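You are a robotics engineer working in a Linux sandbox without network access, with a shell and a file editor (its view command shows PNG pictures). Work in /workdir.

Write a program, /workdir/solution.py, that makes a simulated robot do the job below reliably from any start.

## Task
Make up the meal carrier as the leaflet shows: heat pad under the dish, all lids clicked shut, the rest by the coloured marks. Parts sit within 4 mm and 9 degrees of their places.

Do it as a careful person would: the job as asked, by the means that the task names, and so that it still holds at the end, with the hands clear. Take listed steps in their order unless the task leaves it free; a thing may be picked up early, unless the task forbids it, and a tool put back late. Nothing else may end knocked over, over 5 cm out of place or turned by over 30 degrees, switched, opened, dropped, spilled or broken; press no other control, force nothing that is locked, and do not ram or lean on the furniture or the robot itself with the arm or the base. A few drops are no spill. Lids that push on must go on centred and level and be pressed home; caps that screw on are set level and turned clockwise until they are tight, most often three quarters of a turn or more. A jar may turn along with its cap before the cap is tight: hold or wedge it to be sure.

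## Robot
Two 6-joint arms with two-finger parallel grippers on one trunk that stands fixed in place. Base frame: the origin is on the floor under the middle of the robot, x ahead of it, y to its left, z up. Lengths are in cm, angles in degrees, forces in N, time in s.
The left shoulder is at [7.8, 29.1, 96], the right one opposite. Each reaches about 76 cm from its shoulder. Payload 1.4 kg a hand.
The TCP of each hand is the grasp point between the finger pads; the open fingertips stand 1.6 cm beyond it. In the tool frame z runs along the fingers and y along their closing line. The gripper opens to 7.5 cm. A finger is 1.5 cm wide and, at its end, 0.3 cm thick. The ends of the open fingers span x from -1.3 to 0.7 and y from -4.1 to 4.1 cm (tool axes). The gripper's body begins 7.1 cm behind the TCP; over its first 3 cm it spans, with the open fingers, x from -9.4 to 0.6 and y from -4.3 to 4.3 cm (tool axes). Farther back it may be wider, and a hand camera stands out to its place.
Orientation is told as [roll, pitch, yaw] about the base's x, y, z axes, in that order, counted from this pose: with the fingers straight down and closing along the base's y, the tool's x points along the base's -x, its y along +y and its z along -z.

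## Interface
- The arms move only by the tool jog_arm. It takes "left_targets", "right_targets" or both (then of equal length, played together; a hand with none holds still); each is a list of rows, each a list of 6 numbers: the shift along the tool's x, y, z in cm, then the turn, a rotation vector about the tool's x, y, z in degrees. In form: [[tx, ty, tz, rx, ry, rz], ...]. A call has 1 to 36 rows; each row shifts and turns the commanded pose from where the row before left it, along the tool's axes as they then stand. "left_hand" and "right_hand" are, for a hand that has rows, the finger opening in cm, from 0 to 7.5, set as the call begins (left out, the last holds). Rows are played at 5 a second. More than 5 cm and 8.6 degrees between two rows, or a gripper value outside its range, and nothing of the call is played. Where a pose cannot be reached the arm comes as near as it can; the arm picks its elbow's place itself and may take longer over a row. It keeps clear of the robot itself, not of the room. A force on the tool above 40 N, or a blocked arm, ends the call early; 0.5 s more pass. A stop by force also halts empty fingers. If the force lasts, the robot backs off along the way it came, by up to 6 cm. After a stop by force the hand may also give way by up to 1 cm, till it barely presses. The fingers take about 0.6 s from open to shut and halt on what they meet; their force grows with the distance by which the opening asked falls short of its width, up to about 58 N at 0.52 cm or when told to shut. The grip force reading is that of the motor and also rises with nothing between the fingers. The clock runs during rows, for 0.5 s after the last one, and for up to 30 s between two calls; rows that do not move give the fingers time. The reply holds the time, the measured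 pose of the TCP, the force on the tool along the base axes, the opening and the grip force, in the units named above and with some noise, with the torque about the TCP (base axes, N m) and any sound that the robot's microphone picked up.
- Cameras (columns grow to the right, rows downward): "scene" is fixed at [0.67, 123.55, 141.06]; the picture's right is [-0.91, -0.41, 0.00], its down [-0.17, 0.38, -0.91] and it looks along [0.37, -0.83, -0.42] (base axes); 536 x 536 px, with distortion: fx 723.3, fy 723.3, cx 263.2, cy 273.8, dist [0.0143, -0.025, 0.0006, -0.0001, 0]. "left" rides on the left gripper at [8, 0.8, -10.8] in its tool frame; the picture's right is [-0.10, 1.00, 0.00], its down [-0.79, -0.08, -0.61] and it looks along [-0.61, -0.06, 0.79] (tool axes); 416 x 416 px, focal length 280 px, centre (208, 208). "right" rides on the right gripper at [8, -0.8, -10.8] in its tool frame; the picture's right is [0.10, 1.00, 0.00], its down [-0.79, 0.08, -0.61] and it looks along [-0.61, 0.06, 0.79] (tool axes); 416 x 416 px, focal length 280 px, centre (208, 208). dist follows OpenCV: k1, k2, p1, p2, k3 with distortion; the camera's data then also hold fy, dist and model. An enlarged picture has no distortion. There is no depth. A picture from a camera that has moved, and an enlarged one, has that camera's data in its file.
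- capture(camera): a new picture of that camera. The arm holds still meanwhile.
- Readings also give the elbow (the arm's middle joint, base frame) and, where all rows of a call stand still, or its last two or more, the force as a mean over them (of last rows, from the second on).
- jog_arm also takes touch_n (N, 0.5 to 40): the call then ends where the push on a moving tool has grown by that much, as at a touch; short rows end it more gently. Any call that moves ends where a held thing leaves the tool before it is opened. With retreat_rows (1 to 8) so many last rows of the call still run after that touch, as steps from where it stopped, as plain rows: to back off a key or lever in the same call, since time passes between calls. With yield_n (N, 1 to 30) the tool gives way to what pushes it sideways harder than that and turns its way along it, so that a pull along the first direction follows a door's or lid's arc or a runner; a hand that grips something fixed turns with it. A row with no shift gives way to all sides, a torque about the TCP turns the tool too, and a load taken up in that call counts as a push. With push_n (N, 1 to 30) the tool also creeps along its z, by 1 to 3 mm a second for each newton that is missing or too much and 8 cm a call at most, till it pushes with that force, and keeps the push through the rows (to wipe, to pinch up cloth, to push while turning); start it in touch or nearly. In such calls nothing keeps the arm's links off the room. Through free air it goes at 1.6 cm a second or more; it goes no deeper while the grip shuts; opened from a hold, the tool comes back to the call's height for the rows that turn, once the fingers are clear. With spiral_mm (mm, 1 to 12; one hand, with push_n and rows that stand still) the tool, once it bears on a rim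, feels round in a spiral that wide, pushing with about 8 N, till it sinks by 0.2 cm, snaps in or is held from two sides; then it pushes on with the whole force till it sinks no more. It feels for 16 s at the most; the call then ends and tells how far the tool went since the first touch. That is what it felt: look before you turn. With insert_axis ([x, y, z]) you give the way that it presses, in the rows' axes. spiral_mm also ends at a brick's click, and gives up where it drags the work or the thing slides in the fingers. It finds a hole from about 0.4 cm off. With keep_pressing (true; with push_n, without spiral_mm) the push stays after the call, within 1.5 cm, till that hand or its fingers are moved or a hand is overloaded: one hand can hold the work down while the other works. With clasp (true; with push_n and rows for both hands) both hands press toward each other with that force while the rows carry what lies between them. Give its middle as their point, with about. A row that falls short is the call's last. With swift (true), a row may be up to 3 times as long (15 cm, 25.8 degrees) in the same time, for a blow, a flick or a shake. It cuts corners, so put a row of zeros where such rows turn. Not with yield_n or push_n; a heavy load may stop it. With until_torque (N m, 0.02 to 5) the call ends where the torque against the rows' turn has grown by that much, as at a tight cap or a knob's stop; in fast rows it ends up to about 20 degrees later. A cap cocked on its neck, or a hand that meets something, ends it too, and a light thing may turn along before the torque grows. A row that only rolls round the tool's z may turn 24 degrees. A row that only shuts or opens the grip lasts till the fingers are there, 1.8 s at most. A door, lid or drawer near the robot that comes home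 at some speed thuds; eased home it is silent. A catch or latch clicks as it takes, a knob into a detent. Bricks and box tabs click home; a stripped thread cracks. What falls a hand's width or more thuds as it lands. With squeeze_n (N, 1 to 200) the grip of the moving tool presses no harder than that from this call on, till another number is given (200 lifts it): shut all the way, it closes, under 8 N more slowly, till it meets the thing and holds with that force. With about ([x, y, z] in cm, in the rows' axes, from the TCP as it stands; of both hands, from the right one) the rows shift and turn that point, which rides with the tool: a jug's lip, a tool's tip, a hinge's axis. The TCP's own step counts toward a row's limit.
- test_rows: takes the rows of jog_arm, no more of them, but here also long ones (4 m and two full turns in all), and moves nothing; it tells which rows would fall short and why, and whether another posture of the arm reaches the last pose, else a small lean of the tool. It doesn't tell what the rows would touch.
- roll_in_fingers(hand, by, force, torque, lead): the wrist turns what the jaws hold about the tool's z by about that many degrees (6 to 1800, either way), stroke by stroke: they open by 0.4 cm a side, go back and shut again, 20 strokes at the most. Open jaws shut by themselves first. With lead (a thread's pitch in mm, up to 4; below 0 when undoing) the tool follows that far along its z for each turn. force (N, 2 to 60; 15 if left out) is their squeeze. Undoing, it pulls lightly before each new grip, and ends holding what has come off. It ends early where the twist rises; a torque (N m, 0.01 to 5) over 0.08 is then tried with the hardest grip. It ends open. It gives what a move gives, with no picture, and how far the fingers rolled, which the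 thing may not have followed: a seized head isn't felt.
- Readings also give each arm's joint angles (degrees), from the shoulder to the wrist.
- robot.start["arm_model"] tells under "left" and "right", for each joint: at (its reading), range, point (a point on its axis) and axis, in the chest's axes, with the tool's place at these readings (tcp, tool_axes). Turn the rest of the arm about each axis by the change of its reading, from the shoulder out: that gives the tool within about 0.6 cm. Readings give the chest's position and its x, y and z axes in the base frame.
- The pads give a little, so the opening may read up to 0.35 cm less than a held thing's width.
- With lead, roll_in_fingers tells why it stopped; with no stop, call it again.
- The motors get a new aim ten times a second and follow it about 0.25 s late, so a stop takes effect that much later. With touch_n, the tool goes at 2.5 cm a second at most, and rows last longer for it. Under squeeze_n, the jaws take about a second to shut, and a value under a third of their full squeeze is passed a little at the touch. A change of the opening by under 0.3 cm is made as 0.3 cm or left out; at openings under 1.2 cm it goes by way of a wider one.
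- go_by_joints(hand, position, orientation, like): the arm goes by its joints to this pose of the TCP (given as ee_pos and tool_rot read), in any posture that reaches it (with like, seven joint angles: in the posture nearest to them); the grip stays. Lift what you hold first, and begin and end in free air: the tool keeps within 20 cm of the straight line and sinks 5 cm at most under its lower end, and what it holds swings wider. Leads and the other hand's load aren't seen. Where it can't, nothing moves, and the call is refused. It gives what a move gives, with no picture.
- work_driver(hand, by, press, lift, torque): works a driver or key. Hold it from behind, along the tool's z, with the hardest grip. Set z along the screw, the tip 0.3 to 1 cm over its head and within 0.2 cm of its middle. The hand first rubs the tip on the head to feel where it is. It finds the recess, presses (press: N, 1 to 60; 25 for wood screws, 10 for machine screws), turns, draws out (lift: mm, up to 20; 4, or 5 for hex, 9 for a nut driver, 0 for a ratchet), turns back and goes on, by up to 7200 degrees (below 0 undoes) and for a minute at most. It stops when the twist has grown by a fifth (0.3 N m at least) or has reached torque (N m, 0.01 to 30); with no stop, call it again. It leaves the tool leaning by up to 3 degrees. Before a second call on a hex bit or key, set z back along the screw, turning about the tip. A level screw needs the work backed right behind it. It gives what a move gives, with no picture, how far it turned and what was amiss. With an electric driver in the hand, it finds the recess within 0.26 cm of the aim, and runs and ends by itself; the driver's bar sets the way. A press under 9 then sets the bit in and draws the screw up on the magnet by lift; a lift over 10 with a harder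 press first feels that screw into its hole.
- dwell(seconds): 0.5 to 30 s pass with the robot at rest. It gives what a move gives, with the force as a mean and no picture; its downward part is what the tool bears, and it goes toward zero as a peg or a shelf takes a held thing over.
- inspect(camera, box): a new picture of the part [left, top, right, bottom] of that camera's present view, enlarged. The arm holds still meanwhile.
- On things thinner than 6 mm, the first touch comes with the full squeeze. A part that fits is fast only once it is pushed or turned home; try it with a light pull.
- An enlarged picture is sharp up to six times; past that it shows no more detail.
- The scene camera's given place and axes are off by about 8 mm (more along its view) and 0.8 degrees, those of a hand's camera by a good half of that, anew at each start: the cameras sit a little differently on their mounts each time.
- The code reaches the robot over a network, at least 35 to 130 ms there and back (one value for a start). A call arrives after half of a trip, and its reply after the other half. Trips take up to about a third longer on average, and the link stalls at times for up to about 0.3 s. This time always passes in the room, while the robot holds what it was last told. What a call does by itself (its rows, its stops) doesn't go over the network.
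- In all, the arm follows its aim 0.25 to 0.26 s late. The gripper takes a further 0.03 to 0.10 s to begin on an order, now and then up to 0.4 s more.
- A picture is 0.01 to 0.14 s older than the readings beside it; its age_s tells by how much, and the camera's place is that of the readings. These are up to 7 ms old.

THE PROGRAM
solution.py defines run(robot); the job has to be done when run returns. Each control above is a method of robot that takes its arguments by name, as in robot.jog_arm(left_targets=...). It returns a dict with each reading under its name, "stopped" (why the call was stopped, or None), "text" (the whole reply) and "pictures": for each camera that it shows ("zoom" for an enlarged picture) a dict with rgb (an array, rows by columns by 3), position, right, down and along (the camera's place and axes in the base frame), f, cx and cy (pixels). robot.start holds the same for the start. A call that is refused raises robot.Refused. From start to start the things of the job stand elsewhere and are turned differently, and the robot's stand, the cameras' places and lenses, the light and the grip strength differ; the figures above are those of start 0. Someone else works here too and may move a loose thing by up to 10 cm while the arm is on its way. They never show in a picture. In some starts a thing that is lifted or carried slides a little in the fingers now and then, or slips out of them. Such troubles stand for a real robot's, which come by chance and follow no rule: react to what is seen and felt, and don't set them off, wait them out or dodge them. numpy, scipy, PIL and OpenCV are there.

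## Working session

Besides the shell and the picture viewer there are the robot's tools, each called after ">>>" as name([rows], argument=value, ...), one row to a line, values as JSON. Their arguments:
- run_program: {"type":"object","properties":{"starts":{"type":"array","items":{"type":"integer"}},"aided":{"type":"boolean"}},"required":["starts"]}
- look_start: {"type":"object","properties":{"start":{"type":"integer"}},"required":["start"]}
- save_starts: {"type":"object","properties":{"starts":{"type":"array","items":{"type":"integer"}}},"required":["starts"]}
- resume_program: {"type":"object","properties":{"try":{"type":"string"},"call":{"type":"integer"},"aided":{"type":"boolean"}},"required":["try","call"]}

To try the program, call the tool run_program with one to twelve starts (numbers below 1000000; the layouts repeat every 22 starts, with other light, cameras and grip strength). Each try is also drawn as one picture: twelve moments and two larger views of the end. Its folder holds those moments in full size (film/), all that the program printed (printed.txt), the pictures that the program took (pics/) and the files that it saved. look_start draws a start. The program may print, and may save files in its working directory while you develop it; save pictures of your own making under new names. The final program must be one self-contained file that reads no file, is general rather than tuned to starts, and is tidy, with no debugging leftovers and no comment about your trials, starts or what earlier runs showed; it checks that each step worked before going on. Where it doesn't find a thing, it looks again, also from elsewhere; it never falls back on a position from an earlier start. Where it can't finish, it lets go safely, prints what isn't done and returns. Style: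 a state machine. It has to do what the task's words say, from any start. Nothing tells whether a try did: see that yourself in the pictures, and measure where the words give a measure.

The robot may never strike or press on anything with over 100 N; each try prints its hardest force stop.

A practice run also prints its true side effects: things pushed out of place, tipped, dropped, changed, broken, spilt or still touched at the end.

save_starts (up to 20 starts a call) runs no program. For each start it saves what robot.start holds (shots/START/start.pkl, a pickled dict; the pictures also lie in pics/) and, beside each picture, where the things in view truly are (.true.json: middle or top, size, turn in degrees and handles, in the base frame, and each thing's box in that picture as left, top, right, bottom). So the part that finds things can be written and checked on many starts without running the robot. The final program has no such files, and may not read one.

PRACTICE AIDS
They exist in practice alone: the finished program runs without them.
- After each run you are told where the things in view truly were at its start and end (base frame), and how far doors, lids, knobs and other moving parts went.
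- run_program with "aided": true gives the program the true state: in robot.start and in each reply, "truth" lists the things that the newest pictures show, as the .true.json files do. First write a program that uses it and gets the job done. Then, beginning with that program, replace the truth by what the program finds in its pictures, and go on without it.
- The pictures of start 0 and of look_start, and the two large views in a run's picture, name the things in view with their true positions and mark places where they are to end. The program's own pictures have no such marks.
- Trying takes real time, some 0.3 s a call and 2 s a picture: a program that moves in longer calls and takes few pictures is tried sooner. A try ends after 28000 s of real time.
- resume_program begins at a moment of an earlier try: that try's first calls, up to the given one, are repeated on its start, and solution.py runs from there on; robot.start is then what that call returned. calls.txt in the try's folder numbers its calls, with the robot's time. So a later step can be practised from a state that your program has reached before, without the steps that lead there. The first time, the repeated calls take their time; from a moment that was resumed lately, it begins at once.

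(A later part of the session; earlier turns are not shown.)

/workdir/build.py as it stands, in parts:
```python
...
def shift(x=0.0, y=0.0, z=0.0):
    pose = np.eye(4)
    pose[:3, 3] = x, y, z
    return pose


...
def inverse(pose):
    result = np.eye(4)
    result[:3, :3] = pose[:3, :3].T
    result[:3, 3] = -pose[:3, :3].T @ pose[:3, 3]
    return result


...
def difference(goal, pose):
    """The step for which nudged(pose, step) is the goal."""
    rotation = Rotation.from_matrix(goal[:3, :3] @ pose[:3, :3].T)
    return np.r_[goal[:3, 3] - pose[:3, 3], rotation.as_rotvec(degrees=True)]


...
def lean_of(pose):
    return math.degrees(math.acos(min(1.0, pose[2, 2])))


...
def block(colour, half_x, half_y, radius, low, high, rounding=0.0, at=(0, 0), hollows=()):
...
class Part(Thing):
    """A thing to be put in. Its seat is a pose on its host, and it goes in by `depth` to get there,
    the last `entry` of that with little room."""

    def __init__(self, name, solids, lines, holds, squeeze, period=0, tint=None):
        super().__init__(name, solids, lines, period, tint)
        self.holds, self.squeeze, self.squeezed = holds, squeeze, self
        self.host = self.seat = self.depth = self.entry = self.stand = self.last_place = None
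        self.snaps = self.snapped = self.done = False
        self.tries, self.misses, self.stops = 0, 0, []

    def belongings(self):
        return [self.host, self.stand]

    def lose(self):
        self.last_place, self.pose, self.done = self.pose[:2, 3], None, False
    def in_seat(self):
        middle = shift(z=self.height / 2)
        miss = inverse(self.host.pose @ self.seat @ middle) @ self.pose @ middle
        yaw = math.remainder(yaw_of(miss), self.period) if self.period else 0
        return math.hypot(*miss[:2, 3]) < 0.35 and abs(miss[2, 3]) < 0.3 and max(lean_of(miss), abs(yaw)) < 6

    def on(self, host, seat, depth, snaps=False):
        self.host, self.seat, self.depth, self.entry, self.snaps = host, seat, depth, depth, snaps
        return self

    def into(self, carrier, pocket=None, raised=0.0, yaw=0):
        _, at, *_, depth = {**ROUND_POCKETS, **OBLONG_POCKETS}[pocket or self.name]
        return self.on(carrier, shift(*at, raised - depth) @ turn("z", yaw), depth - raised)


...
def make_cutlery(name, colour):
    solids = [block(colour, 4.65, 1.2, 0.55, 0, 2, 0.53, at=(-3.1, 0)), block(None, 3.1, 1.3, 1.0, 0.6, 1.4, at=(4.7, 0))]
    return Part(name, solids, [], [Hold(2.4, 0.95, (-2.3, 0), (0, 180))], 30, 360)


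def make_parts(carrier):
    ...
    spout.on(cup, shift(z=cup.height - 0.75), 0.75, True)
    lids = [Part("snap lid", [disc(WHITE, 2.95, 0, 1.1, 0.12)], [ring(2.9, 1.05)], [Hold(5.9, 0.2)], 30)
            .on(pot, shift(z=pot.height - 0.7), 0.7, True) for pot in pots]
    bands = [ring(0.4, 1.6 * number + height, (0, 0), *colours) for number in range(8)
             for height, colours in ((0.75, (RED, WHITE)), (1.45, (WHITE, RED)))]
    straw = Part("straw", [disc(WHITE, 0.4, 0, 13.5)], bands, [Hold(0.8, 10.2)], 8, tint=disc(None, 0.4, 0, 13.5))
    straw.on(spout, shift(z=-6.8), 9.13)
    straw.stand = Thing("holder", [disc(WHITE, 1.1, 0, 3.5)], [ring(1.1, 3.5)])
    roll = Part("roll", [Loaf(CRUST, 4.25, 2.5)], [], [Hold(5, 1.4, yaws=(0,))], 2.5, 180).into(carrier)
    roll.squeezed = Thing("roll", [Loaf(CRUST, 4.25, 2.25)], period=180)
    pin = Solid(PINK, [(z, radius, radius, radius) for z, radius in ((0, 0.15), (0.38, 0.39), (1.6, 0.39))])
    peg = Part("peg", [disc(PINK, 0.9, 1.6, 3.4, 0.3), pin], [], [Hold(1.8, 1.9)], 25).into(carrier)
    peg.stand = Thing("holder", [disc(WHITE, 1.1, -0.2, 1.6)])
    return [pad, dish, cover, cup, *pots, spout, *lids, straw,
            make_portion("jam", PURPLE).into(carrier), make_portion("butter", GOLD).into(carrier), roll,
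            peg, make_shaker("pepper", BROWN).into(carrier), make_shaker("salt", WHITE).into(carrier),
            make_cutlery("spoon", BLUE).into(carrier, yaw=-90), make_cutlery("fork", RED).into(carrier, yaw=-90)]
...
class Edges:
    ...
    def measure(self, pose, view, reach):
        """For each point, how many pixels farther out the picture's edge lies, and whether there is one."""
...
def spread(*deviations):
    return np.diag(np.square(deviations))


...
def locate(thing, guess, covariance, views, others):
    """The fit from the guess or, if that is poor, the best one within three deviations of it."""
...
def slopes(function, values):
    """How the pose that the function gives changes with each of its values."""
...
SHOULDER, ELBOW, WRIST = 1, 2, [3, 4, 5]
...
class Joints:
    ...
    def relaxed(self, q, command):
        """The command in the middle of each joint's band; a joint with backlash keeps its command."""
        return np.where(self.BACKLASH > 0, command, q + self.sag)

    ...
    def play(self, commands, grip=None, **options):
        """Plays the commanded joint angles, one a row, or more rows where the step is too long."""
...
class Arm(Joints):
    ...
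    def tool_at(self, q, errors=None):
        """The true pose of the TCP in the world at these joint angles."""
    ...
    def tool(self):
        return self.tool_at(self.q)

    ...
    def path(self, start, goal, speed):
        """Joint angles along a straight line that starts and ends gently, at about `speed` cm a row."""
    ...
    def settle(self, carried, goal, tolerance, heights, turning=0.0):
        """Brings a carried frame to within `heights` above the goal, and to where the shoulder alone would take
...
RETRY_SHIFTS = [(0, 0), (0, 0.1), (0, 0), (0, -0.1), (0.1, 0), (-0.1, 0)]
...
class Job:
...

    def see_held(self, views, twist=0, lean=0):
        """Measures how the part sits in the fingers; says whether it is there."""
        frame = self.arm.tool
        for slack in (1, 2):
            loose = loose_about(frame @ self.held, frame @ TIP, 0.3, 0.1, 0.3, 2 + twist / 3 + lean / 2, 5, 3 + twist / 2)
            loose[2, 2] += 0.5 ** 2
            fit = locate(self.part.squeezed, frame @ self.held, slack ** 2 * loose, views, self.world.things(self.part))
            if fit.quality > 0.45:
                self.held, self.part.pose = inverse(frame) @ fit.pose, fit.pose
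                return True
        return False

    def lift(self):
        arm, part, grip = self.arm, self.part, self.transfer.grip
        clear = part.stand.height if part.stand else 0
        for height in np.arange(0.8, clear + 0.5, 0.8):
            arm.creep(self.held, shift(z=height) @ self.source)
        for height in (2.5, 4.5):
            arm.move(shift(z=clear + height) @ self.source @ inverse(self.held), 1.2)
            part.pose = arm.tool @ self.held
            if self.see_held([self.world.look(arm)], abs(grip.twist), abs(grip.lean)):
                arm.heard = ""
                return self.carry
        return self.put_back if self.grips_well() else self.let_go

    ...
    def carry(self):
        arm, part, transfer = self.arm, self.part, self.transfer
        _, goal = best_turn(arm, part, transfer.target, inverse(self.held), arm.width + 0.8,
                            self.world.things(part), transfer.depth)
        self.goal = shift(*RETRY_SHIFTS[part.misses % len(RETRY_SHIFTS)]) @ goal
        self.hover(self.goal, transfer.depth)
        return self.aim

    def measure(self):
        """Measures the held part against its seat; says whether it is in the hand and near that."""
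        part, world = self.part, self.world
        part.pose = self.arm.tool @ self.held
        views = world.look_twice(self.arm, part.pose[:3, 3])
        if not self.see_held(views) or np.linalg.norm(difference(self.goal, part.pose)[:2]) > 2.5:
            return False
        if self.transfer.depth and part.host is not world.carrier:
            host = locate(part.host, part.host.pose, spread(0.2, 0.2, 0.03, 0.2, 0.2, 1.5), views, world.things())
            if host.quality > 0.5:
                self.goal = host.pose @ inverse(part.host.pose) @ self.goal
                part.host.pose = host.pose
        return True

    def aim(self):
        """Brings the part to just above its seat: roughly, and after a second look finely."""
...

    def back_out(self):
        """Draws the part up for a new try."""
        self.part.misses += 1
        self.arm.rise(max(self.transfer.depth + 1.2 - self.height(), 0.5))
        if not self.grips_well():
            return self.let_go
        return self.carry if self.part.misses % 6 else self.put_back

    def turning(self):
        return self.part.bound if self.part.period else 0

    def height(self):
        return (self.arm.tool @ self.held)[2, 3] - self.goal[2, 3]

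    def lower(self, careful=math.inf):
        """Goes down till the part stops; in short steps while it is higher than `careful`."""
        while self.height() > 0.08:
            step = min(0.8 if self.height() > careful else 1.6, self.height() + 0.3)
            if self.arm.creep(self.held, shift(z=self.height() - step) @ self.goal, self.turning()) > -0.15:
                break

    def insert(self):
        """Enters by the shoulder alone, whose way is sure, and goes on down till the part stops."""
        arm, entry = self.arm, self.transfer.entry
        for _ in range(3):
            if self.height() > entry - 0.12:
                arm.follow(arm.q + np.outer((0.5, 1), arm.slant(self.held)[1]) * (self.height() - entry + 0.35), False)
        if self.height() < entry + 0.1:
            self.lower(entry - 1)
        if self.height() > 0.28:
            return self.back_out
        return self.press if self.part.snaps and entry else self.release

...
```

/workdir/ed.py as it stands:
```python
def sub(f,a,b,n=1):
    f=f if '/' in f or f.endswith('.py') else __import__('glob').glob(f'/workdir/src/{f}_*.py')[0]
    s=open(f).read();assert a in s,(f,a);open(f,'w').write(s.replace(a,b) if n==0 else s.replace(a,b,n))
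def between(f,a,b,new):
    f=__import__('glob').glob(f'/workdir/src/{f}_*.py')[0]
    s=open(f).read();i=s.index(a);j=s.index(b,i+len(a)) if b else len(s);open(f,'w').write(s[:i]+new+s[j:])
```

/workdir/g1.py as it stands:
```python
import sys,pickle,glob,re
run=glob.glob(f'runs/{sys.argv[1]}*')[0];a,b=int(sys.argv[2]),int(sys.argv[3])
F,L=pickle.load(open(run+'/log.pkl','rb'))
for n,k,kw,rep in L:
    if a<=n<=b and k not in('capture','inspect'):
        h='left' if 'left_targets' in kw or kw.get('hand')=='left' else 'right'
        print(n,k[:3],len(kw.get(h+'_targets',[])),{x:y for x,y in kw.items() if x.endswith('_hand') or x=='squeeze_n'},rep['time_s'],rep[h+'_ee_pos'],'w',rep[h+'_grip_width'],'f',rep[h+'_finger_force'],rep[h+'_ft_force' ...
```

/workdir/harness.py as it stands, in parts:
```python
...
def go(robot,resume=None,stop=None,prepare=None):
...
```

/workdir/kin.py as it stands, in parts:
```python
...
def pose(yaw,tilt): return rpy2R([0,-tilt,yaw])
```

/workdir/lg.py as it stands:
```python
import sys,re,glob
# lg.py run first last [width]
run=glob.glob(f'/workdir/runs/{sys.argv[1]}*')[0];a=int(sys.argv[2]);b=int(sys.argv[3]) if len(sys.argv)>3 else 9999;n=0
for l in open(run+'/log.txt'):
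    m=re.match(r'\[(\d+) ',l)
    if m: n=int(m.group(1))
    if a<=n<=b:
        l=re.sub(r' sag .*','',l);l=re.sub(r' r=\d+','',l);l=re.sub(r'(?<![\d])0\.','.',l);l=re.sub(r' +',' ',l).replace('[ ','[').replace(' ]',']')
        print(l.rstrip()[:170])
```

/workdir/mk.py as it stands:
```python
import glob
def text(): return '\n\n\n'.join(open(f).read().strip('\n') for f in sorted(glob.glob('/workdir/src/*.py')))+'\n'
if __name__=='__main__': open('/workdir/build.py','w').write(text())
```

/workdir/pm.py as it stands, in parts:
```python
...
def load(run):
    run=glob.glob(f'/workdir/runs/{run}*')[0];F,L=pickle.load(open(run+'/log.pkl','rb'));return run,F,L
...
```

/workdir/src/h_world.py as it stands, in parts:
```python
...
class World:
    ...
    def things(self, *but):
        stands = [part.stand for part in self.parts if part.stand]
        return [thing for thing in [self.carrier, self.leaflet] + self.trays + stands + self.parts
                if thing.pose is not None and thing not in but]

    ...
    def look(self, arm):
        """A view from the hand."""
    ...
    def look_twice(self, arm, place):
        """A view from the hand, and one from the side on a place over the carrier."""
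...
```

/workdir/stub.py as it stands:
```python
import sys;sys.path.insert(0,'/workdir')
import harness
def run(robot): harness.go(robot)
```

```bash
cd /workdir && cat > q14.py <<'E'
import pickle,sys,numpy as np
R=pickle.load(open('q13.pkl','rb'));ks=[int(a) for a in sys.argv[1].split(',')]
last=None
for r in R:
    if r['k'] in ks:
        key=(r['run'],r['k'])
        if key!=last: print('\n'+r['run'][:3],r['run'][9:],r['k'],r['hand'][0],'h-f %d,%d'%tuple(np.round(100*(r['host']-r['final']))),'p-f %d,%d'%tuple(np.round(100*(r['pressed']-r['final']))),end=': ');last=key
        print(('OK' if r['ok'] else 'x')+'(%d,%d'%tuple(np.round(100*(r['at']-r['final'])))+(' y%.1f)'%r['yaw'] if r['k']==2 else ')'),end=' ')
E
python3 q14.py 2
```

```text
027 22 2 l h-f 4,5 p-f 8,15: x(5,3 y-0.4) OK(5,11 y-0.1) 
027 23 2 l h-f -1,7 p-f 4,5: OK(-1,9 y-0.0) 
027 24 2 l h-f -7,12 p-f -2,6: OK(-3,9 y-0.4) 
027 25 2 l h-f 0,5 p-f -8,7: OK(5,3 y0.0) 
027 26 2 l h-f -4,9 p-f -8,2: OK(-6,5 y-0.1) 
027 27 2 l h-f 0,10 p-f -3,-1: OK(0,9 y-0.2) 
027 28 2 l h-f -4,-8 p-f 2,-1: x(-6,-9 y0.3) OK(-7,0 y0.2) 
027 29 2 l h-f 4,3 p-f -3,8: OK(5,9 y0.3) 
027 30 2 l h-f -4,8 p-f 8,3: OK(-7,8 y0.1) 
027 44 2 l h-f -2,3 p-f -10,3: x(-3,0 y-0.5) x(9,0 y-0.1) x(8,-15 y-0.3) x(4,-27 y-0.1) x(11,-11 y-0.3) x(-9,-7 y0.0) x(3,2 y-0.1) OK(-1,8 y-0.5) 
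027 45 2 l h-f -4,6 p-f -2,1: OK(-1,5 y0.1) 
032 23 2 l h-f 4,11 p-f 7,-3: OK(3,7 y-0.2) 
032 29 2 l h-f -5,13 p-f -5,6: OK(-9,11 y-0.0) 
032 31 2 l h-f 1,-28 p-f 18,-4: x(-1,-28 y0.3) x(21,-15 y-1.3) x(24,-24 y-1.3) x(20,-39 y0.2) x(36,-27 y-0.2) x(21,-27 y-0.2) OK(10,-13 y-1.1) 
032 32 2 l h-f 3,0 p-f -2,0: OK(3,3 y0.4) 
032 33 2 l h-f -5,6 p-f -6,-3: OK(-5,5 y-0.2) 
032 34 2 l h-f 12,-1 p-f 2,-9: x(10,-5 y-0.2) x(10,10 y0.2) OK(15,-2 y-0.3) 
032 35 2 l h-f 5,-4 p-f -4,4: x(7,-5 y0.1) OK(3,3 y-0.1) 
032 36 2 l h-f 1,-15 p-f -8,-1: x(1,-13 y0.2) OK(1,-5 y-0.1) 
032 37 2 l h-f -6,11 p-f -9,10: OK(-6,8 y-0.3) 
032 38 2 l h-f 7,-2 p-f -1,-1: OK(6,0 y-0.2) 
032 44 2 l h-f 7,3 p-f -11,1: x(8,7 y-0.2) x(14,-1 y0.0) x(18,-7 y-0.1) x(5,-15 y-0.2) x(28,-8 y-0.3) OK(0,-3 y-0.4) 
032 48 2 l h-f 5,9 p-f -4,2: OK(10,7 y0.2) 
```

```bash
cd /workdir && cat > e.py <<'E'
from ed import *
between('f','    def press(self, carried, force):','    def photograph','''    def lead_for(self, carried, force):
        """How far each joint's command has to lead for a push straight down at a carried frame."""
        levers = np.degrees(slopes(lambda q: self.tool_at(q) @ carried, self.q)[2]) / 100
        return -force * levers / self.STIFFNESS

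    def press(self, carried, force):
        """Pushes down for a moment."""
        shares = np.r_[0.1:1:10j, 1, 1, 1, 0.7, 0.4, 0.2, 0, 0]
        self.play(self.relaxed(self.q, self.command) + np.outer(shares, self.lead_for(carried, force)))

    def rub(self, carried):
        """Bears lightly on a rim while the wrist circles, so that what it holds can slip into place."""
        bearing = self.relaxed(self.q, self.command) + self.lead_for(carried, 3)
        bearing[SHOULDER] += self.friction[SHOULDER]
        rows = np.arange(32)
        circles = np.interp(rows, (0, 22, 29), (1.5, 4, 0)) * np.exp(2j * np.pi * rows / 8)
        self.play(bearing + np.c_[np.zeros((32, 3)), circles.real, circles.imag, np.zeros(32)])
        self.play([self.relaxed(self.q, self.command)])

''')
E
python3 e.py && python3 mk.py && grep -n "carry snap lid\|carry dish lid" runs/032_start36/log.txt runs/032_start44/log.txt | cut -c1-80 | tr '\n' ' ' && cat > solution.py <<'E'
import sys;sys.path.insert(0,'/workdir')
import harness,build,numpy as np
from build import *
def prep(job,state):
    arm=job.arm;tr=job.transfer;out=[]
    for r in (0.2,0.35):
      for a in range(0,360,60):
        build.RETRY_SHIFTS[:]=[(r*math.cos(math.radians(a)),r*math.sin(math.radians(a)))]
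        job.carry();nx=job.aim()
        if nx.__name__=='insert':
            nx=job.insert();h0=job.height();p0=(arm.tool@job.held)[:2,3]
            if h0>.28: arm.rub(job.held)
            out.append('%.2f %d: %.2f>%.2f %s'%(r,a,h0,job.height(),((arm.tool@job.held)[:2,3]-job.part.host.pose[:2,3]).round(2)));print('RESULT',out[-1])
        if 'snap' in arm.heard: break
        job.back_out()
    print('\n'.join(out),file=sys.__stdout__);raise SystemExit
def run(robot):
    try: harness.go(robot,resume=[('032_start36',394),('032_start44',144)],prepare=prep)
    except SystemExit: sys.stdout.close();sys.stdout=sys.__stdout__
E
```

```text
runs/032_start36/log.txt:62:[135 t=247 r=369] carry dish lid runs/032_start36/log.txt:74:[148 t=272 r=398] carry dish lid runs/032_start36/log.txt:254:[350 t=617 r=780] carry snap lid runs/032_start36/log.txt:278:[375 t=664 r=836] carry snap lid runs/032_start36/log.txt:294:[394 t=699 r=873] carry snap lid runs/032_start36/log.txt:308:[406 t=718 r=899] carry snap lid runs/032_start36/log.txt:322:[422 t=739 r=926] carry snap lid runs/032_start36/log.txt:336:[435 t=757 r=948] carry snap lid runs/032_start36/log.txt:363:[462 t=797 r=995] carry snap lid runs/032_start44/log.txt:70:[141 t=265 r=367] carry dish lid runs/032_start44/log.txt:83:[158 t=297 r=403] carry dish lid runs/032_start44/log.txt:95:[168 t=310 r=419] carry dish lid runs/032_start44/log.txt:108:[184 t=333 r=445] carry dish lid runs/032_start44/log.txt:119:[199 t=353 r=467] carry dish lid runs/032_start44/log.txt:131:[215 t=375 r=491] carry dish lid runs/032_start44/log.txt:310:[438 t=761 r=906] carry snap lid runs/032_start44/log.txt:334:[470 t=822 r=972] carry snap lid runs/032_start44/log.txt:349:[487 t=851 r=1009] carry snap lid runs/032_start44/log.txt:362:[499 t=868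 r=1032] carry snap lid runs/032_start44/log.txt:387:[520 t=902 r=1072] carry snap lid runs/032_start44/log.txt:401:[538 t=932 r=1109] carry snap lid runs/032_start44/log.txt:415:[551 t=949 r=1133] carry snap lid 
```

```bash
cd /workdir && sed -i "s/('032_start44',144)/('032_start44',141)/" solution.py
```

```text
(no output)
```

>>> resume_program(try="runs/032_start36", call=394)

```text
start 36: the program ran to its end; ended at 998 s after 179 calls; force stops 0; side effects: mc pea is still touched; mc pea lid is still touched; picture: runs/033_start36/film.png
truly, at the start (base frame, cm): meal carrier middle [51.8, 5.4, 77.8], turned -91.0 degrees; heat pad middle [63.8, 33.1, 77.2], turned -91.0 degrees; dinner dish middle [43.1, 33.5, 78.7], turned -91.0 degrees; finger roll middle [62.2, 45.5, 78.4], turned -91.0 degrees; easy grip fork middle [46.8, 48.2, 77.4], turned -1.0 degrees; easy grip spoon middle [46.7, 43.0, 77.4], turned -1.0 degrees; soup pot middle [48.9, -27.6, 78.9], turned -91.0 degrees; pea pot middle [48.8, -35.9, 78.9], turned -91.0 degrees; custard pot middle [49.0, -19.3, 78.9], turned -91.0 degrees; feeding cup middle [57.1, -36.0, 80.4], turned -91.0 degrees; drinking straw middle [64.5, -36.8, 83.1], turned -91.0 degrees; butter portion middle [56.5, -18.7, 77.3], turned -91.0 degrees; jam portion middle [63.3, -18.8, 77.3], turned -91.0 degrees; little salt pot middle [60.4, -22.9, 78.6], turned -91.0 degrees; little pepper pot middle [64.6, -26.0, 78.6], turned -91.0 degrees; diet peg middle [64.6, -31.3, 78.3], turned -91.0 degrees
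truly, at the end (base frame, cm): meal carrier middle [51.8, 5.4, 77.8], turned -91.0 degrees; dinner dish middle [51.0, 15.7, 80.5], turned -91.0 degrees; finger roll middle [62.2, 45.5, 78.4], turned -91.0 degrees; easy grip fork middle [46.8, 48.2, 77.4], turned -1.0 degrees; easy grip spoon middle [46.7, 43.0, 77.4], turned -1.0 degrees; soup pot middle [60.9, 18.7, 79.9], turned -34.0 degrees; pea pot middle [60.7, 10.4, 79.9], turned -28.0 degrees; custard pot middle [60.7, 2.4, 79.9], turned -80.0 degrees; feeding cup middle [60.6, -7.3, 81.0], turned -65.0 degrees; drinking straw middle [64.6, -36.8, 83.1], turned -91.0 degrees; butter portion middle [56.6, -18.7, 77.3], turned -91.0 degrees; jam portion middle [63.4, -18.8, 77.3], turned -91.0 degrees; little salt pot middle [60.5, -22.9, 78.6], turned -91.0 degrees; little pepper pot middle [64.6, -26.0, 78.6], turned -91.0 degrees; diet peg middle [64.7, -31.3, 78.3], turned -91.0 degrees; dish lid middle [51.0, 15.7, 83.6], turned 89.0 degrees
0.20 0: 0.72>0.64 [ 0.23 -0.19]
0.20 60: 0.78>0.74 [ 0.53 -0.23]
0.20 120: 0.14>0.14 [-0.04  0.14]
0.20 180: 0.15>0.15 [-0.12  0.05]
0.20 240: 0.78>0.77 [ 0.29 -0.39]
0.20 300: 0.69>0.53 [0.15 0.03]
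0.35 0: 1.12>0.82 [0.16 0.05]
```

>>> resume_program(try="runs/032_start44", call=141)

```text
start 44: the program ran to its end; ended at 653 s after 213 calls; force stops 0; side effects: mc dish lid is still touched; picture: runs/034_start44/film.png
truly, at the start (base frame, cm): meal carrier middle [51.8, 5.4, 77.8], turned -91.0 degrees; heat pad middle [64.5, 34.6, 77.2], turned -88.0 degrees; dinner dish middle [43.8, 33.9, 78.7], turned -88.0 degrees; finger roll middle [62.3, 46.9, 78.4], turned -88.0 degrees; easy grip fork middle [46.7, 48.7, 77.4], turned 2.0 degrees; easy grip spoon middle [46.9, 43.5, 77.4], turned 2.0 degrees; soup pot middle [48.9, -27.6, 78.9], turned -91.0 degrees; pea pot middle [48.8, -35.9, 78.9], turned -91.0 degrees; custard pot middle [49.0, -19.3, 78.9], turned -91.0 degrees; feeding cup middle [57.1, -36.0, 80.4], turned -91.0 degrees; drinking straw middle [64.5, -36.8, 83.1], turned -91.0 degrees; butter portion middle [56.5, -18.7, 77.3], turned -91.0 degrees; jam portion middle [63.3, -18.8, 77.3], turned -91.0 degrees; little salt pot middle [60.4, -23.0, 78.6], turned -91.0 degrees; little pepper pot middle [64.6, -26.0, 78.6], turned -91.0 degrees; diet peg middle [64.6, -31.3, 78.3], turned -91.0 degrees
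truly, at the end (base frame, cm): meal carrier middle [51.8, 5.4, 77.8], turned -91.0 degrees; dinner dish middle [51.1, 15.5, 80.5], turned -91.0 degrees; finger roll middle [62.3, 46.9, 78.4], turned -88.0 degrees; easy grip fork middle [46.7, 48.7, 77.4], turned 2.0 degrees; easy grip spoon middle [46.9, 43.5, 77.4], turned 2.0 degrees; soup pot middle [48.9, -27.6, 78.9], turned -91.0 degrees; pea pot middle [48.8, -35.9, 78.9], turned -91.0 degrees; custard pot middle [49.0, -19.3, 78.9], turned -91.0 degrees; feeding cup middle [57.1, -36.0, 80.4], turned -91.0 degrees; drinking straw middle [64.5, -36.8, 83.1], turned -91.0 degrees; butter portion middle [56.5, -18.7, 77.3], turned -91.0 degrees; jam portion middle [63.3, -18.8, 77.3], turned -91.0 degrees; little salt pot middle [60.4, -23.0, 78.6], turned -91.0 degrees; little pepper pot middle [64.6, -26.0, 78.6], turned -91.0 degrees; diet peg middle [64.6, -31.3, 78.3], turned -91.0 degrees; dish lid middle [51.4, 15.1, 85.5], turned -91.0 degrees
0.20 0: 0.41>0.12 [ 0.18 -0.08]
0.20 60: 0.35>0.39 [ 0.05 -0.04]
0.20 120: 0.57>0.03 [-0.    0.05]
0.20 180: 0.04>0.04 [-0.07 -0.02]
0.20 240: 0.64>0.59 [ 0.41 -0.35]
0.20 300: 0.17>0.17 [-0.11  0.02]
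0.35 0: 0.56>0.58 [0.23 0.17]
0.35 60: 0.54>0.57 [0.41 0.25]
0.35 120: 0.24>0.24 [-0.01  0.23]
0.35 180: 0.60>0.86 [-0.07  0.01]
0.35 240: 0.57>0.58 [-0.36 -0.28]
0.35 300: 0.51>0.35 [ 0.07 -0.31]
```

```bash
cd /workdir && cat > q15.py <<'E'
import sys,pickle,glob,numpy as np,re
sys.path.insert(0,'/workdir')
import harness
from build import *
for run in sorted(sum((glob.glob(f'runs/{a}*') for a in sys.argv[1:]),[])):
    n=max(int(f.split('ck')[-1][:-4]) for f in glob.glob(run+'/ck*.pkl'));job,_=pickle.load(open(f'{run}/ck{n}.pkl','rb'))
    d=lambda p:(p.pose-p.host.pose@p.seat)[:2,3]
    P={p.name:p for p in job.world.parts}
    print(run[5:],' '.join('%s (%.2f,%.2f)'%(k,*d(P[k])) for k in('fork','spoon','roll','heat pad','dish')),'max other %.2f'%max(np.linalg.norm(d(p)) for p in job.world.parts if p.name not in('fork','spoon','roll','heat pad')))
E
python3 q15.py 032; grep -A3 "insert roll" runs/032_start3[16]/log.txt | grep creep | cut -c1-120;  grep -A6 "insert heat" runs/032_start3[13]/log.txt | grep creep | cut -c1-120
```

```text
032_start23 fork (0.04,-0.10) spoon (-0.04,-0.03) roll (0.12,0.07) heat pad (-0.12,-0.02) dish (0.14,-0.05) max other 0.22
032_start29 fork (0.02,-0.02) spoon (0.12,-0.11) roll (0.12,0.01) heat pad (0.04,0.00) dish (0.06,0.10) max other 0.17
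032_start31 fork (-0.13,-0.05) spoon (-0.02,-0.10) roll (0.17,-0.11) heat pad (-0.04,-0.07) dish (-0.06,0.02) max other 0.31
032_start32 fork (-0.24,0.06) spoon (-0.11,0.01) roll (0.03,-0.01) heat pad (-0.20,-0.01) dish (0.14,0.12) max other 0.24
032_start33 fork (-0.15,-0.11) spoon (0.06,0.02) roll (0.09,0.00) heat pad (-0.18,-0.08) dish (0.07,-0.09) max other 0.18
032_start34 fork (-0.05,-0.02) spoon (-0.05,-0.08) roll (0.01,0.11) heat pad (-0.20,0.06) dish (0.17,0.14) max other 0.22
032_start35 fork (-0.15,0.04) spoon (0.06,-0.09) roll (0.21,-0.02) heat pad (-0.20,-0.10) dish (0.16,-0.11) max other 0.19
032_start36 fork (-0.16,0.12) spoon (0.03,-0.04) roll (0.14,-0.19) heat pad (-0.06,0.18) dish (0.07,-0.09) max other 0.18
032_start37 fork (0.02,-0.04) spoon (-0.03,-0.06) roll (-0.09,-0.10) heat pad (0.03,-0.04) dish (0.05,-0.04) max other 0.20
032_start38 fork (-0.19,-0.01) spoon (0.16,-0.09) roll (0.11,-0.01) heat pad (-0.16,0.04) dish (0.14,0.00) max other 0.20
032_start44 fork (0.26,-0.19) spoon (0.04,-0.23) roll (0.09,-0.03) heat pad (0.15,-0.07) dish (-0.13,-0.07) max other 0.20
032_start48 fork (-0.12,0.05) spoon (-0.11,-0.06) roll (-0.03,-0.05) heat pad (-0.05,-0.08) dish (0.17,-0.05) max other 0.18
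runs/032_start31/log.txt-   creep from [-0.08 -0.    0.8 ] to [ 0.04 -0.01 -0.  ] z -0.98 F [-2.  3. -1.]
runs/032_start31/log.txt-   creep from [ 0.04 -0.01  0.52] to [ 0.1  -0.08  0.25] z -1.25 F [0. 1. 0.]
runs/032_start36/log.txt-   creep from [-0.13 -0.01  0.8 ] to [ 0.02 -0.13  0.06] z -0.96 F [-2.  2. -1.]
runs/032_start36/log.txt-   creep from [ 0.02 -0.13  0.54] to [ 0.12 -0.1   0.27] z -1.23 F [ 2. -1. -0.]
runs/032_start31/log.txt-   creep from [-0.07  0.05  0.46] to [-0.    0.04  0.3 ] z -3.00 F [-1. -1.  0.]
```

```bash
cd /workdir && f(){ python3 lg.py $@ | grep -v "carrier" | cut -c1-135; echo; }; f 032_start34 86 112; python3 g1.py 032_start34 90 99 | cut -c1-110; f 032_start37 190 212;  f 032_start32 535 558; f 032_start44 68 92
```

```text
[87 t=178] check heat pad
 fit@88 heat pad 115/118 d [-.2 .06 -.01 -.09 .06 -.07] at [-1.2 10.36 -3.01] lean .1
== dish try 1 left cost .42 tilt 20 twist 0 lean 0 depth 1.4
[89 t=178] approach dish
 fit@91 dish 141/172 d [-.05 .04 .06 .15 -.16 .1] at [-9.03 28.06 -3.12] lean .3
[91 t=185] grasp dish
 settle 0 calls [.11 .07 .07] -> [.08 .07 .07 -.09 .2 .17]
[94 t=190] lift dish
 ! 95 stopped in row 7 (left hand): the held thing left the tool; the commanded pose is now the measured one ['stopped in row 7 (left h
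 INTERRUPTED stopped in row 7 (left hand): the held thing left the tool; the commanded pose is now the measured one
[98 t=195] recover dish
[99 t=196] back_out dish
 rise .50 -> [-.08 -.02 .86] F [-1. -1. -2.] w .0
[100 t=198] let_go dish
 rise 5.55 -> [-.23 -.14 5.71] F [-4. -1. -2.] w 1.98
[102 t=202] lost dish
[102 t=202] find dish
== dish try 2 left cost .41 tilt 20 twist 0 lean 0 depth 1.4
[108 t=211] approach dish
 fit@110 dish 139/171 d [-.03 .03 .04 .22 .13 .13] at [-9.66 27.97 -3.11] lean .4
[110 t=216] grasp dish
 settle 0 calls [.02 -.08 -.01] -> [.02 -.08 -.01 -.01 .23 .26]

90 jog 27 {'left_hand': 1.96} 184.9 [42.81, 39.19, 84.08] w 1.98 f 0.1 [1.7, 0.1, -1.2] 
92 jog 10 {} 187.6 [42.91, 39.39, 81.21] w 1.98 f 0.0 [1.5, -0.2, -1.3] 
93 jog 1 {'squeeze_n': 40, 'left_hand': 0.0} 189.5 [42.91, 39.42, 81.22] w 0.29 f 33.7 [2.2, -0.1, -0.2] 
94 jog 1 {'squeeze_n': 40, 'left_hand': 0.0} 190.3 [42.91, 39.42, 81.22] w 0.29 f 34.2 [2.2, -0.5, 0.5] 
95 jog 8 {} 192.4 [43.21, 39.35, 84.12] w 0.0 f 43.8 [0.0, -0.5, -0.6] stopped in row 7 (left hand): the held 
96 jog 2 {} 193.4 [42.66, 39.18, 84.13] w 0.0 f 44.2 [-1.0, 0.7, -5.6] 
97 jog 2 {} 194.4 [42.9, 39.3, 85.74] w 0.0 f 43.8 [-0.4, -0.1, -5.1] 
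98 go_ 0 {} 195.1 [42.76, 39.21, 85.63] w 0.0 f 44.4 [4.6, 0.8, -0.5] 
99 jog 3 {} 196.3 [42.75, 39.21, 85.63] w 0.0 f 43.7 [3.6, 0.4, -0.2] 
[190 t=367] grasp custard pot
 settle 0 calls [-.07 .09 -.18] -> [-.04 .05 -.18 .16 .25 .28]
[193 t=373] lift custard pot
 fit@195 custard pot 61/88 d [.28 -.55 -.33 -8.16 -4.57 -.48] at [-2.5 -24.82 -2.33] lean 7.3
[195 t=375] carry custard pot
 ! 196 stopped in row 8 (left hand): the held thing left the tool; the commanded pose is now the measured one ['stopped in row 8 (left 
 INTERRUPTED stopped in row 8 (left hand): the held thing left the tool; the commanded pose is now the measured one
[198 t=380] recover custard pot
[199 t=381] back_out custard pot
 rise .50 -> [.27 -.34 1.43] F [4. -5. 2.] w .0
[200 t=383] let_go custard pot
 rise 6.00 -> [-.87 1.16 6.14] F [-4. 3. -2.] w 6.7
[202 t=388] lost custard pot
[202 t=388] find custard pot
== custard pot try 2 right cost .92 tilt 40 twist 0 lean 0 depth 2.2
[209 t=404] approach custard pot
 fit@211 custard pot 97/125 d [-.03 .05 -.03 .01 .11 1.52] at [-2.55 -24.6 -3.23] lean .1
[211 t=409] grasp custard pot
 settle 0 calls [.04 .04 -.17] -> [.1 .06 -.17 .19 .23 .3]

[537 t=983] lift roll
 fit@539 roll 62/63 d [.02 .01 -.07 .02 -1.47 -.07] at [9.62 40.27 -1.61] lean .7
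[539 t=985] carry roll
 ! 540 stopped in row 11 (left hand): the held thing left the tool; the commanded pose is now the measured one ['heard: thud', 'stopped
 INTERRUPTED stopped in row 11 (left hand): the held thing left the tool; the commanded pose is now the measured one
[542 t=991] recover roll
[543 t=993] back_out roll
 rise .50 -> [.11 .11 .99] F [-8. -3. -4.] w .0
[544 t=994] let_go roll
 rise 5.00 -> [-1.08 -.12 4.77] F [4. 1. -.] w 6.7
[546 t=998] lost roll
[546 t=998] find roll
== roll try 2 left cost 1.63 tilt 30 twist 0 lean 0 depth 1.2
[552 t=1008] approach roll
 fit@554 roll 93/93 d [.09 .08 -.09 . .01 -1.3] at [10.24 40.46 -3.31] lean .1
[554 t=1012] grasp roll
 settle 1 calls [-.07 -.07 -.32] -> [.02 -.01 .04 -.04 -.08 -.46]
[558 t=1019] lift roll
 fit@560 roll 60/61 d [-.1 .01 .02 .06 -.18 .06] at [9.81 40.43 -1.9] lean 1.1

[70 t=149] lift heat pad
 fit@72 heat pad 79/82 d [.06 .64 -.02 .46 1.02 -1.31] at [10.92 29.98 -2.25] lean 3.4
[72 t=152] carry heat pad
 ! 73 stopped in row 21 (left hand): the held thing left the tool; the commanded pose is now the measured one ['stopped in row 21 (left
 INTERRUPTED stopped in row 21 (left hand): the held thing left the tool; the commanded pose is now the measured one
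[77 t=162] recover heat pad
[78 t=164] back_out heat pad
 rise .50 -> [.48 -.03 1.53] F [-1. . -.] w .0
[79 t=165] let_go heat pad
 rise 2.60 -> [.01 -.02 2.24] F [3. -. 2.] w 7.43
[81 t=169] lost heat pad
[81 t=169] find heat pad
== heat pad try 2 left cost 4.84 tilt 35 twist 0 lean 0 depth 3.0
[87 t=178] approach heat pad
 fit@89 heat pad 105/108 d [-.02 .09 -.05 .21 -.32 .3] at [8.71 24.64 -2.4] lean 9.6
[89 t=184] grasp heat pad
 settle 0 calls [.15 .02 .11] -> [.11 .02 .11 .05 -.1 -.15]
[92 t=188] lift heat pad
 fit@94 heat pad 70/73 d [.01 -.01 .01 .09 -.53 .04] at [8.3 24.66 -.57] lean 10.2
```

```bash
cd /workdir && cat > e.py <<'E'
from ed import *
between('f','    def lead_for(self','    def photograph','''    def press(self, carried, force):
        """Pushes straight down at a carried frame for a moment: each joint's command leads by its share of the load."""
        levers = np.degrees(slopes(lambda q: self.tool_at(q) @ carried, self.q)[2]) / 100
        rest = self.relaxed(self.q, self.command)
        shares = np.r_[0.1:1:10j, 1, 1, 1, 0.7, 0.4, 0.2, 0, 0]
        self.play(rest - np.outer(shares, force * levers / self.STIFFNESS))

''')
sub('b','''    the last `entry` of that with little room."""

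    def __init__(self, name, solids, lines, holds, squeeze, period=0, tint=None):
        super().__init__(name, solids, lines, period, tint)
        self.holds, self.squeeze, self.squeezed = holds, squeeze, self
''','''    the last `entry` of that with little room. A loose part is not centred by its seat."""

    def __init__(self, name, solids, lines, holds, squeeze, period=0, tint=None, loose=False):
        super().__init__(name, solids, lines, period, tint)
        self.holds, self.squeeze, self.squeezed, self.loose = holds, squeeze, self, loose
''')
sub('b',"        return math.hypot(*miss[:2, 3]) < 0.35 and abs(miss[2, 3]) < 0.3 and max(lean_of(miss), abs(yaw)) < 6",
"        centred = math.hypot(*miss[:2, 3]) < (0.27 if self.loose else 0.34)\n        return centred and abs(miss[2, 3]) < 0.3 and max(lean_of(miss), abs(yaw)) < 6")
sub('b',"at=(-3.1, 0)), block(None, 3.1, 1.3, 1.0, 0.6, 1.4, at=(4.7, 0))]","at=(-3.14, 0)), block(None, 3.1, 1.3, 1.0, 0.6, 1.4, at=(4.66, 0))]")
sub('b',"(0, 180))], 30, 360)","(0, 180))], 30, 360, loose=True)")
sub('b',"2.5, 180).into(carrier)","2.5, 180, loose=True).into(carrier)")
sub('i','''        if self.height() < entry + 0.1:
            self.lower(entry - 1)
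''','''        if self.part.loose and self.height() < entry - 0.12:
            arm.settle(self.held, self.goal, 0.08, (0, 0.22), self.turning())
        elif self.height() < entry + 0.1:
            self.lower(entry - 1)
''')
sub('i',"def see_held(self, views, twist=0, lean=0):","def see_held(self, views, slacks, twist=0, lean=0):")
sub('i',"for slack in (1, 2):","for slack in slacks:")
sub('i',"self.see_held([self.world.look(arm)], abs","self.see_held([self.world.look(arm)], (1, 2), abs")
between('i','    def measure(self):','    def back_out','''    def measure(self, slacks):
        """Measures the held part against its seat; says whether it is in the hand and near that."""
        part, host, world = self.part, self.part.host, self.world
        part.pose = self.arm.tool @ self.held
        views = world.look_twice(self.arm, part.pose[:3, 3])
        if not self.see_held(views, slacks) or np.linalg.norm(difference(self.goal, part.pose)[:2]) > 2.5:
            return False
        if self.transfer.depth and host is not world.carrier:
            fit = locate(host, host.pose, slacks[0] ** 2 * spread(0.2, 0.2, 0.03, 0.2, 0.2, 1.5), views, world.things())
            pose = host.within_seat(fit.pose if fit.quality > 0.5 else host.pose)
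            self.goal, host.pose = pose @ inverse(host.pose) @ self.goal, pose
        return True

    def aim(self):
        """Brings the part to just above its seat: roughly, and after a second look finely."""
        depth, entry = self.transfer.depth, self.transfer.entry
        for rim, tolerance, slacks in [(depth, 0.15, (1, 2)), (entry, 0.06, (0.3, 1, 2))][:2 if depth else 1]:
            goal = lambda: shift(z=rim) @ self.goal
            if not (self.measure(slacks) and self.arm.settle(self.held, goal(), tolerance, (0.2, 0.65), self.turning())):
                return self.back_out
        return self.insert

''')
sub('i','''            goal = lambda: shift(z=rim) @ self.goal
            if not (self.measure(slacks) and self.arm.settle(self.held, goal(), tolerance, (0.2, 0.65), self.turning())):
                return self.back_out
''','''            if not self.measure(slacks):
                return self.back_out
            if not self.arm.settle(self.held, shift(z=rim) @ self.goal, tolerance, (0.2, 0.65), self.turning()):
                return self.back_out
''')
sub('b','''    def on(self, host''','''    def within_seat(self, pose):
        """A measured pose of the seated part, drawn in to the play that it has there."""
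        miss = (pose - self.host.pose @ self.seat)[:2, 3]
        return shift(*(miss * min(0.13 / (np.linalg.norm(miss) + 1e-9) - 1, 0))) @ pose

    def on(self, host''')
E
python3 e.py && python3 mk.py && cp stub.py solution.py && python3 lg.py 032_start34 226 245 | grep -v carrier | cut -c1-130;  python3 lg.py 032_start34 626 648 | grep -v carrier | cut -c1-130; grep -h "heard" runs/032*/log.txt | grep -v snap | cut -c1-200
```

```text
[228 t=412] lift custard pot
 fit@230 custard pot 46/70 d [-.11 .08 .06 -.25 -.02 -.04] at [-3.03 -24.23 -2.5] lean 2.2
[230 t=415] carry custard pot
 ! 231 stopped in row 7 (left hand): the held thing left the tool; the commanded pose is now the measured one ['stopped in row 7 (
 INTERRUPTED stopped in row 7 (left hand): the held thing left the tool; the commanded pose is now the measured one
[233 t=420] recover custard pot
[234 t=421] back_out custard pot
 rise .50 -> [.12 -.18 .54] F [-5. 5. -4.] w .0
[235 t=423] let_go custard pot
 rise 6.00 -> [-1.16 1.27 5.03] F [8. -9. 4.] w 6.69
[237 t=427] lost custard pot
[237 t=427] find custard pot
== custard pot try 2 right cost .94 tilt 45 twist 0 lean 0 depth 2.2
[244 t=444] approach custard pot
 fit@246 custard pot 87/122 d [-. .02 -.02 .05 .01 -1.93] at [-2.72 -24.48 -3.25] lean .1
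[626 t=1102] lift roll
 fit@628 roll 56/60 d [-.03 .01 .06 .54 -.45 -.11] at [9.69 40.32 -1.4] lean .4
[628 t=1104] carry roll
 ! 629 stopped in row 20 (left hand): the held thing left the tool; the commanded pose is now the measured one ['stopped in row 20
 INTERRUPTED stopped in row 20 (left hand): the held thing left the tool; the commanded pose is now the measured one
[632 t=1113] recover roll
[633 t=1114] back_out roll
 rise .50 -> [.07 -.03 1.06] F [3. -2. 1.] w .0
[634 t=1116] let_go roll
 rise 5.00 -> [.03 -.02 4.95] F [2. -1. .] w 6.62
[636 t=1120] lost roll
[636 t=1120] find roll
== roll try 2 left cost 1.53 tilt 20 twist 0 lean 0 depth 1.2
   ! 540 stopped in row 11 (left hand): the held thing left the tool; the commanded pose is now the measured one ['heard: thud', 'stopped in row 11 (left hand): the held thing left the tool; the comma
```

```bash
cd /workdir && cat > q16.py <<'E'
import sys,pickle,glob,numpy as np,re
for run in sorted(sum((glob.glob(f'runs/{a}*') for a in sys.argv[1:]),[])):
    try: F,L=pickle.load(open(run+'/log.pkl','rb'))
    except: continue
    st=[(int(m.group(1)),m.group(2),m.group(3)) for l in open(run+'/log.txt') for m in [re.match(r'\[(\d+) t=\d+ r=\d+\] (\w+) ?(.*)',l)] if m]
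    for i,(n,k,kw,rep) in enumerate(L):
        if rep.get('stopped') and 'left the tool' in rep['stopped'] and 'squeeze_n' not in kw:
            h='left' if 'left_targets' in kw else 'right'
            g=[x for x in L[:i] if 'squeeze_n' in x[2]][-1];s=[x for x in st if x[0]<n][-1]
            d=np.subtract(rep[h+'_ee_pos'],g[3][h+'_ee_pos'])
            nxt=[f for f in F if f['call']>n and f['name']==s[2]]
            src=[f for f in F if f['call']<g[0] and f['name']==s[2]][-1]['pose']
            e=f"landed {np.linalg.norm((nxt[0]['pose']-src)[:2,3]):.1f} off z {nxt[0]['pose'][2,3]:.1f} lean {np.degrees(np.arccos(min(1,nxt[0]['pose'][2,2]))):.0f}" if nxt else 'not found'
            print(run[5:],n,s[1],s[2],h,'up %.1f across %.1f dt %.1f'%(d[2],np.linalg.norm(d[:2]),rep['time_s']-g[3]['time_s']),'thud'*('thud' in rep['text']),e)
E
python3 q16.py 02 03
```

```text
032_start32 540 carry roll left up 12.4 across 2.1 dt 6.3 thud landed 0.3 off z -3.3 lean 0
032_start34 95 lift dish left up 2.9 across 0.3 dt 2.1  landed 0.6 off z -3.1 lean 0
032_start34 231 carry custard pot left up 9.3 across 0.6 dt 5.3  landed 0.5 off z -3.2 lean 0
032_start34 629 carry roll left up 11.3 across 31.4 dt 8.0  landed 8.5 off z -3.3 lean 0
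032_start37 196 carry custard pot left up 8.4 across 0.2 dt 5.0  landed 0.3 off z -3.2 lean 0
032_start44 73 carry heat pad left up 6.2 across 11.1 dt 9.2  landed 6.0 off z -2.4 lean 10
```

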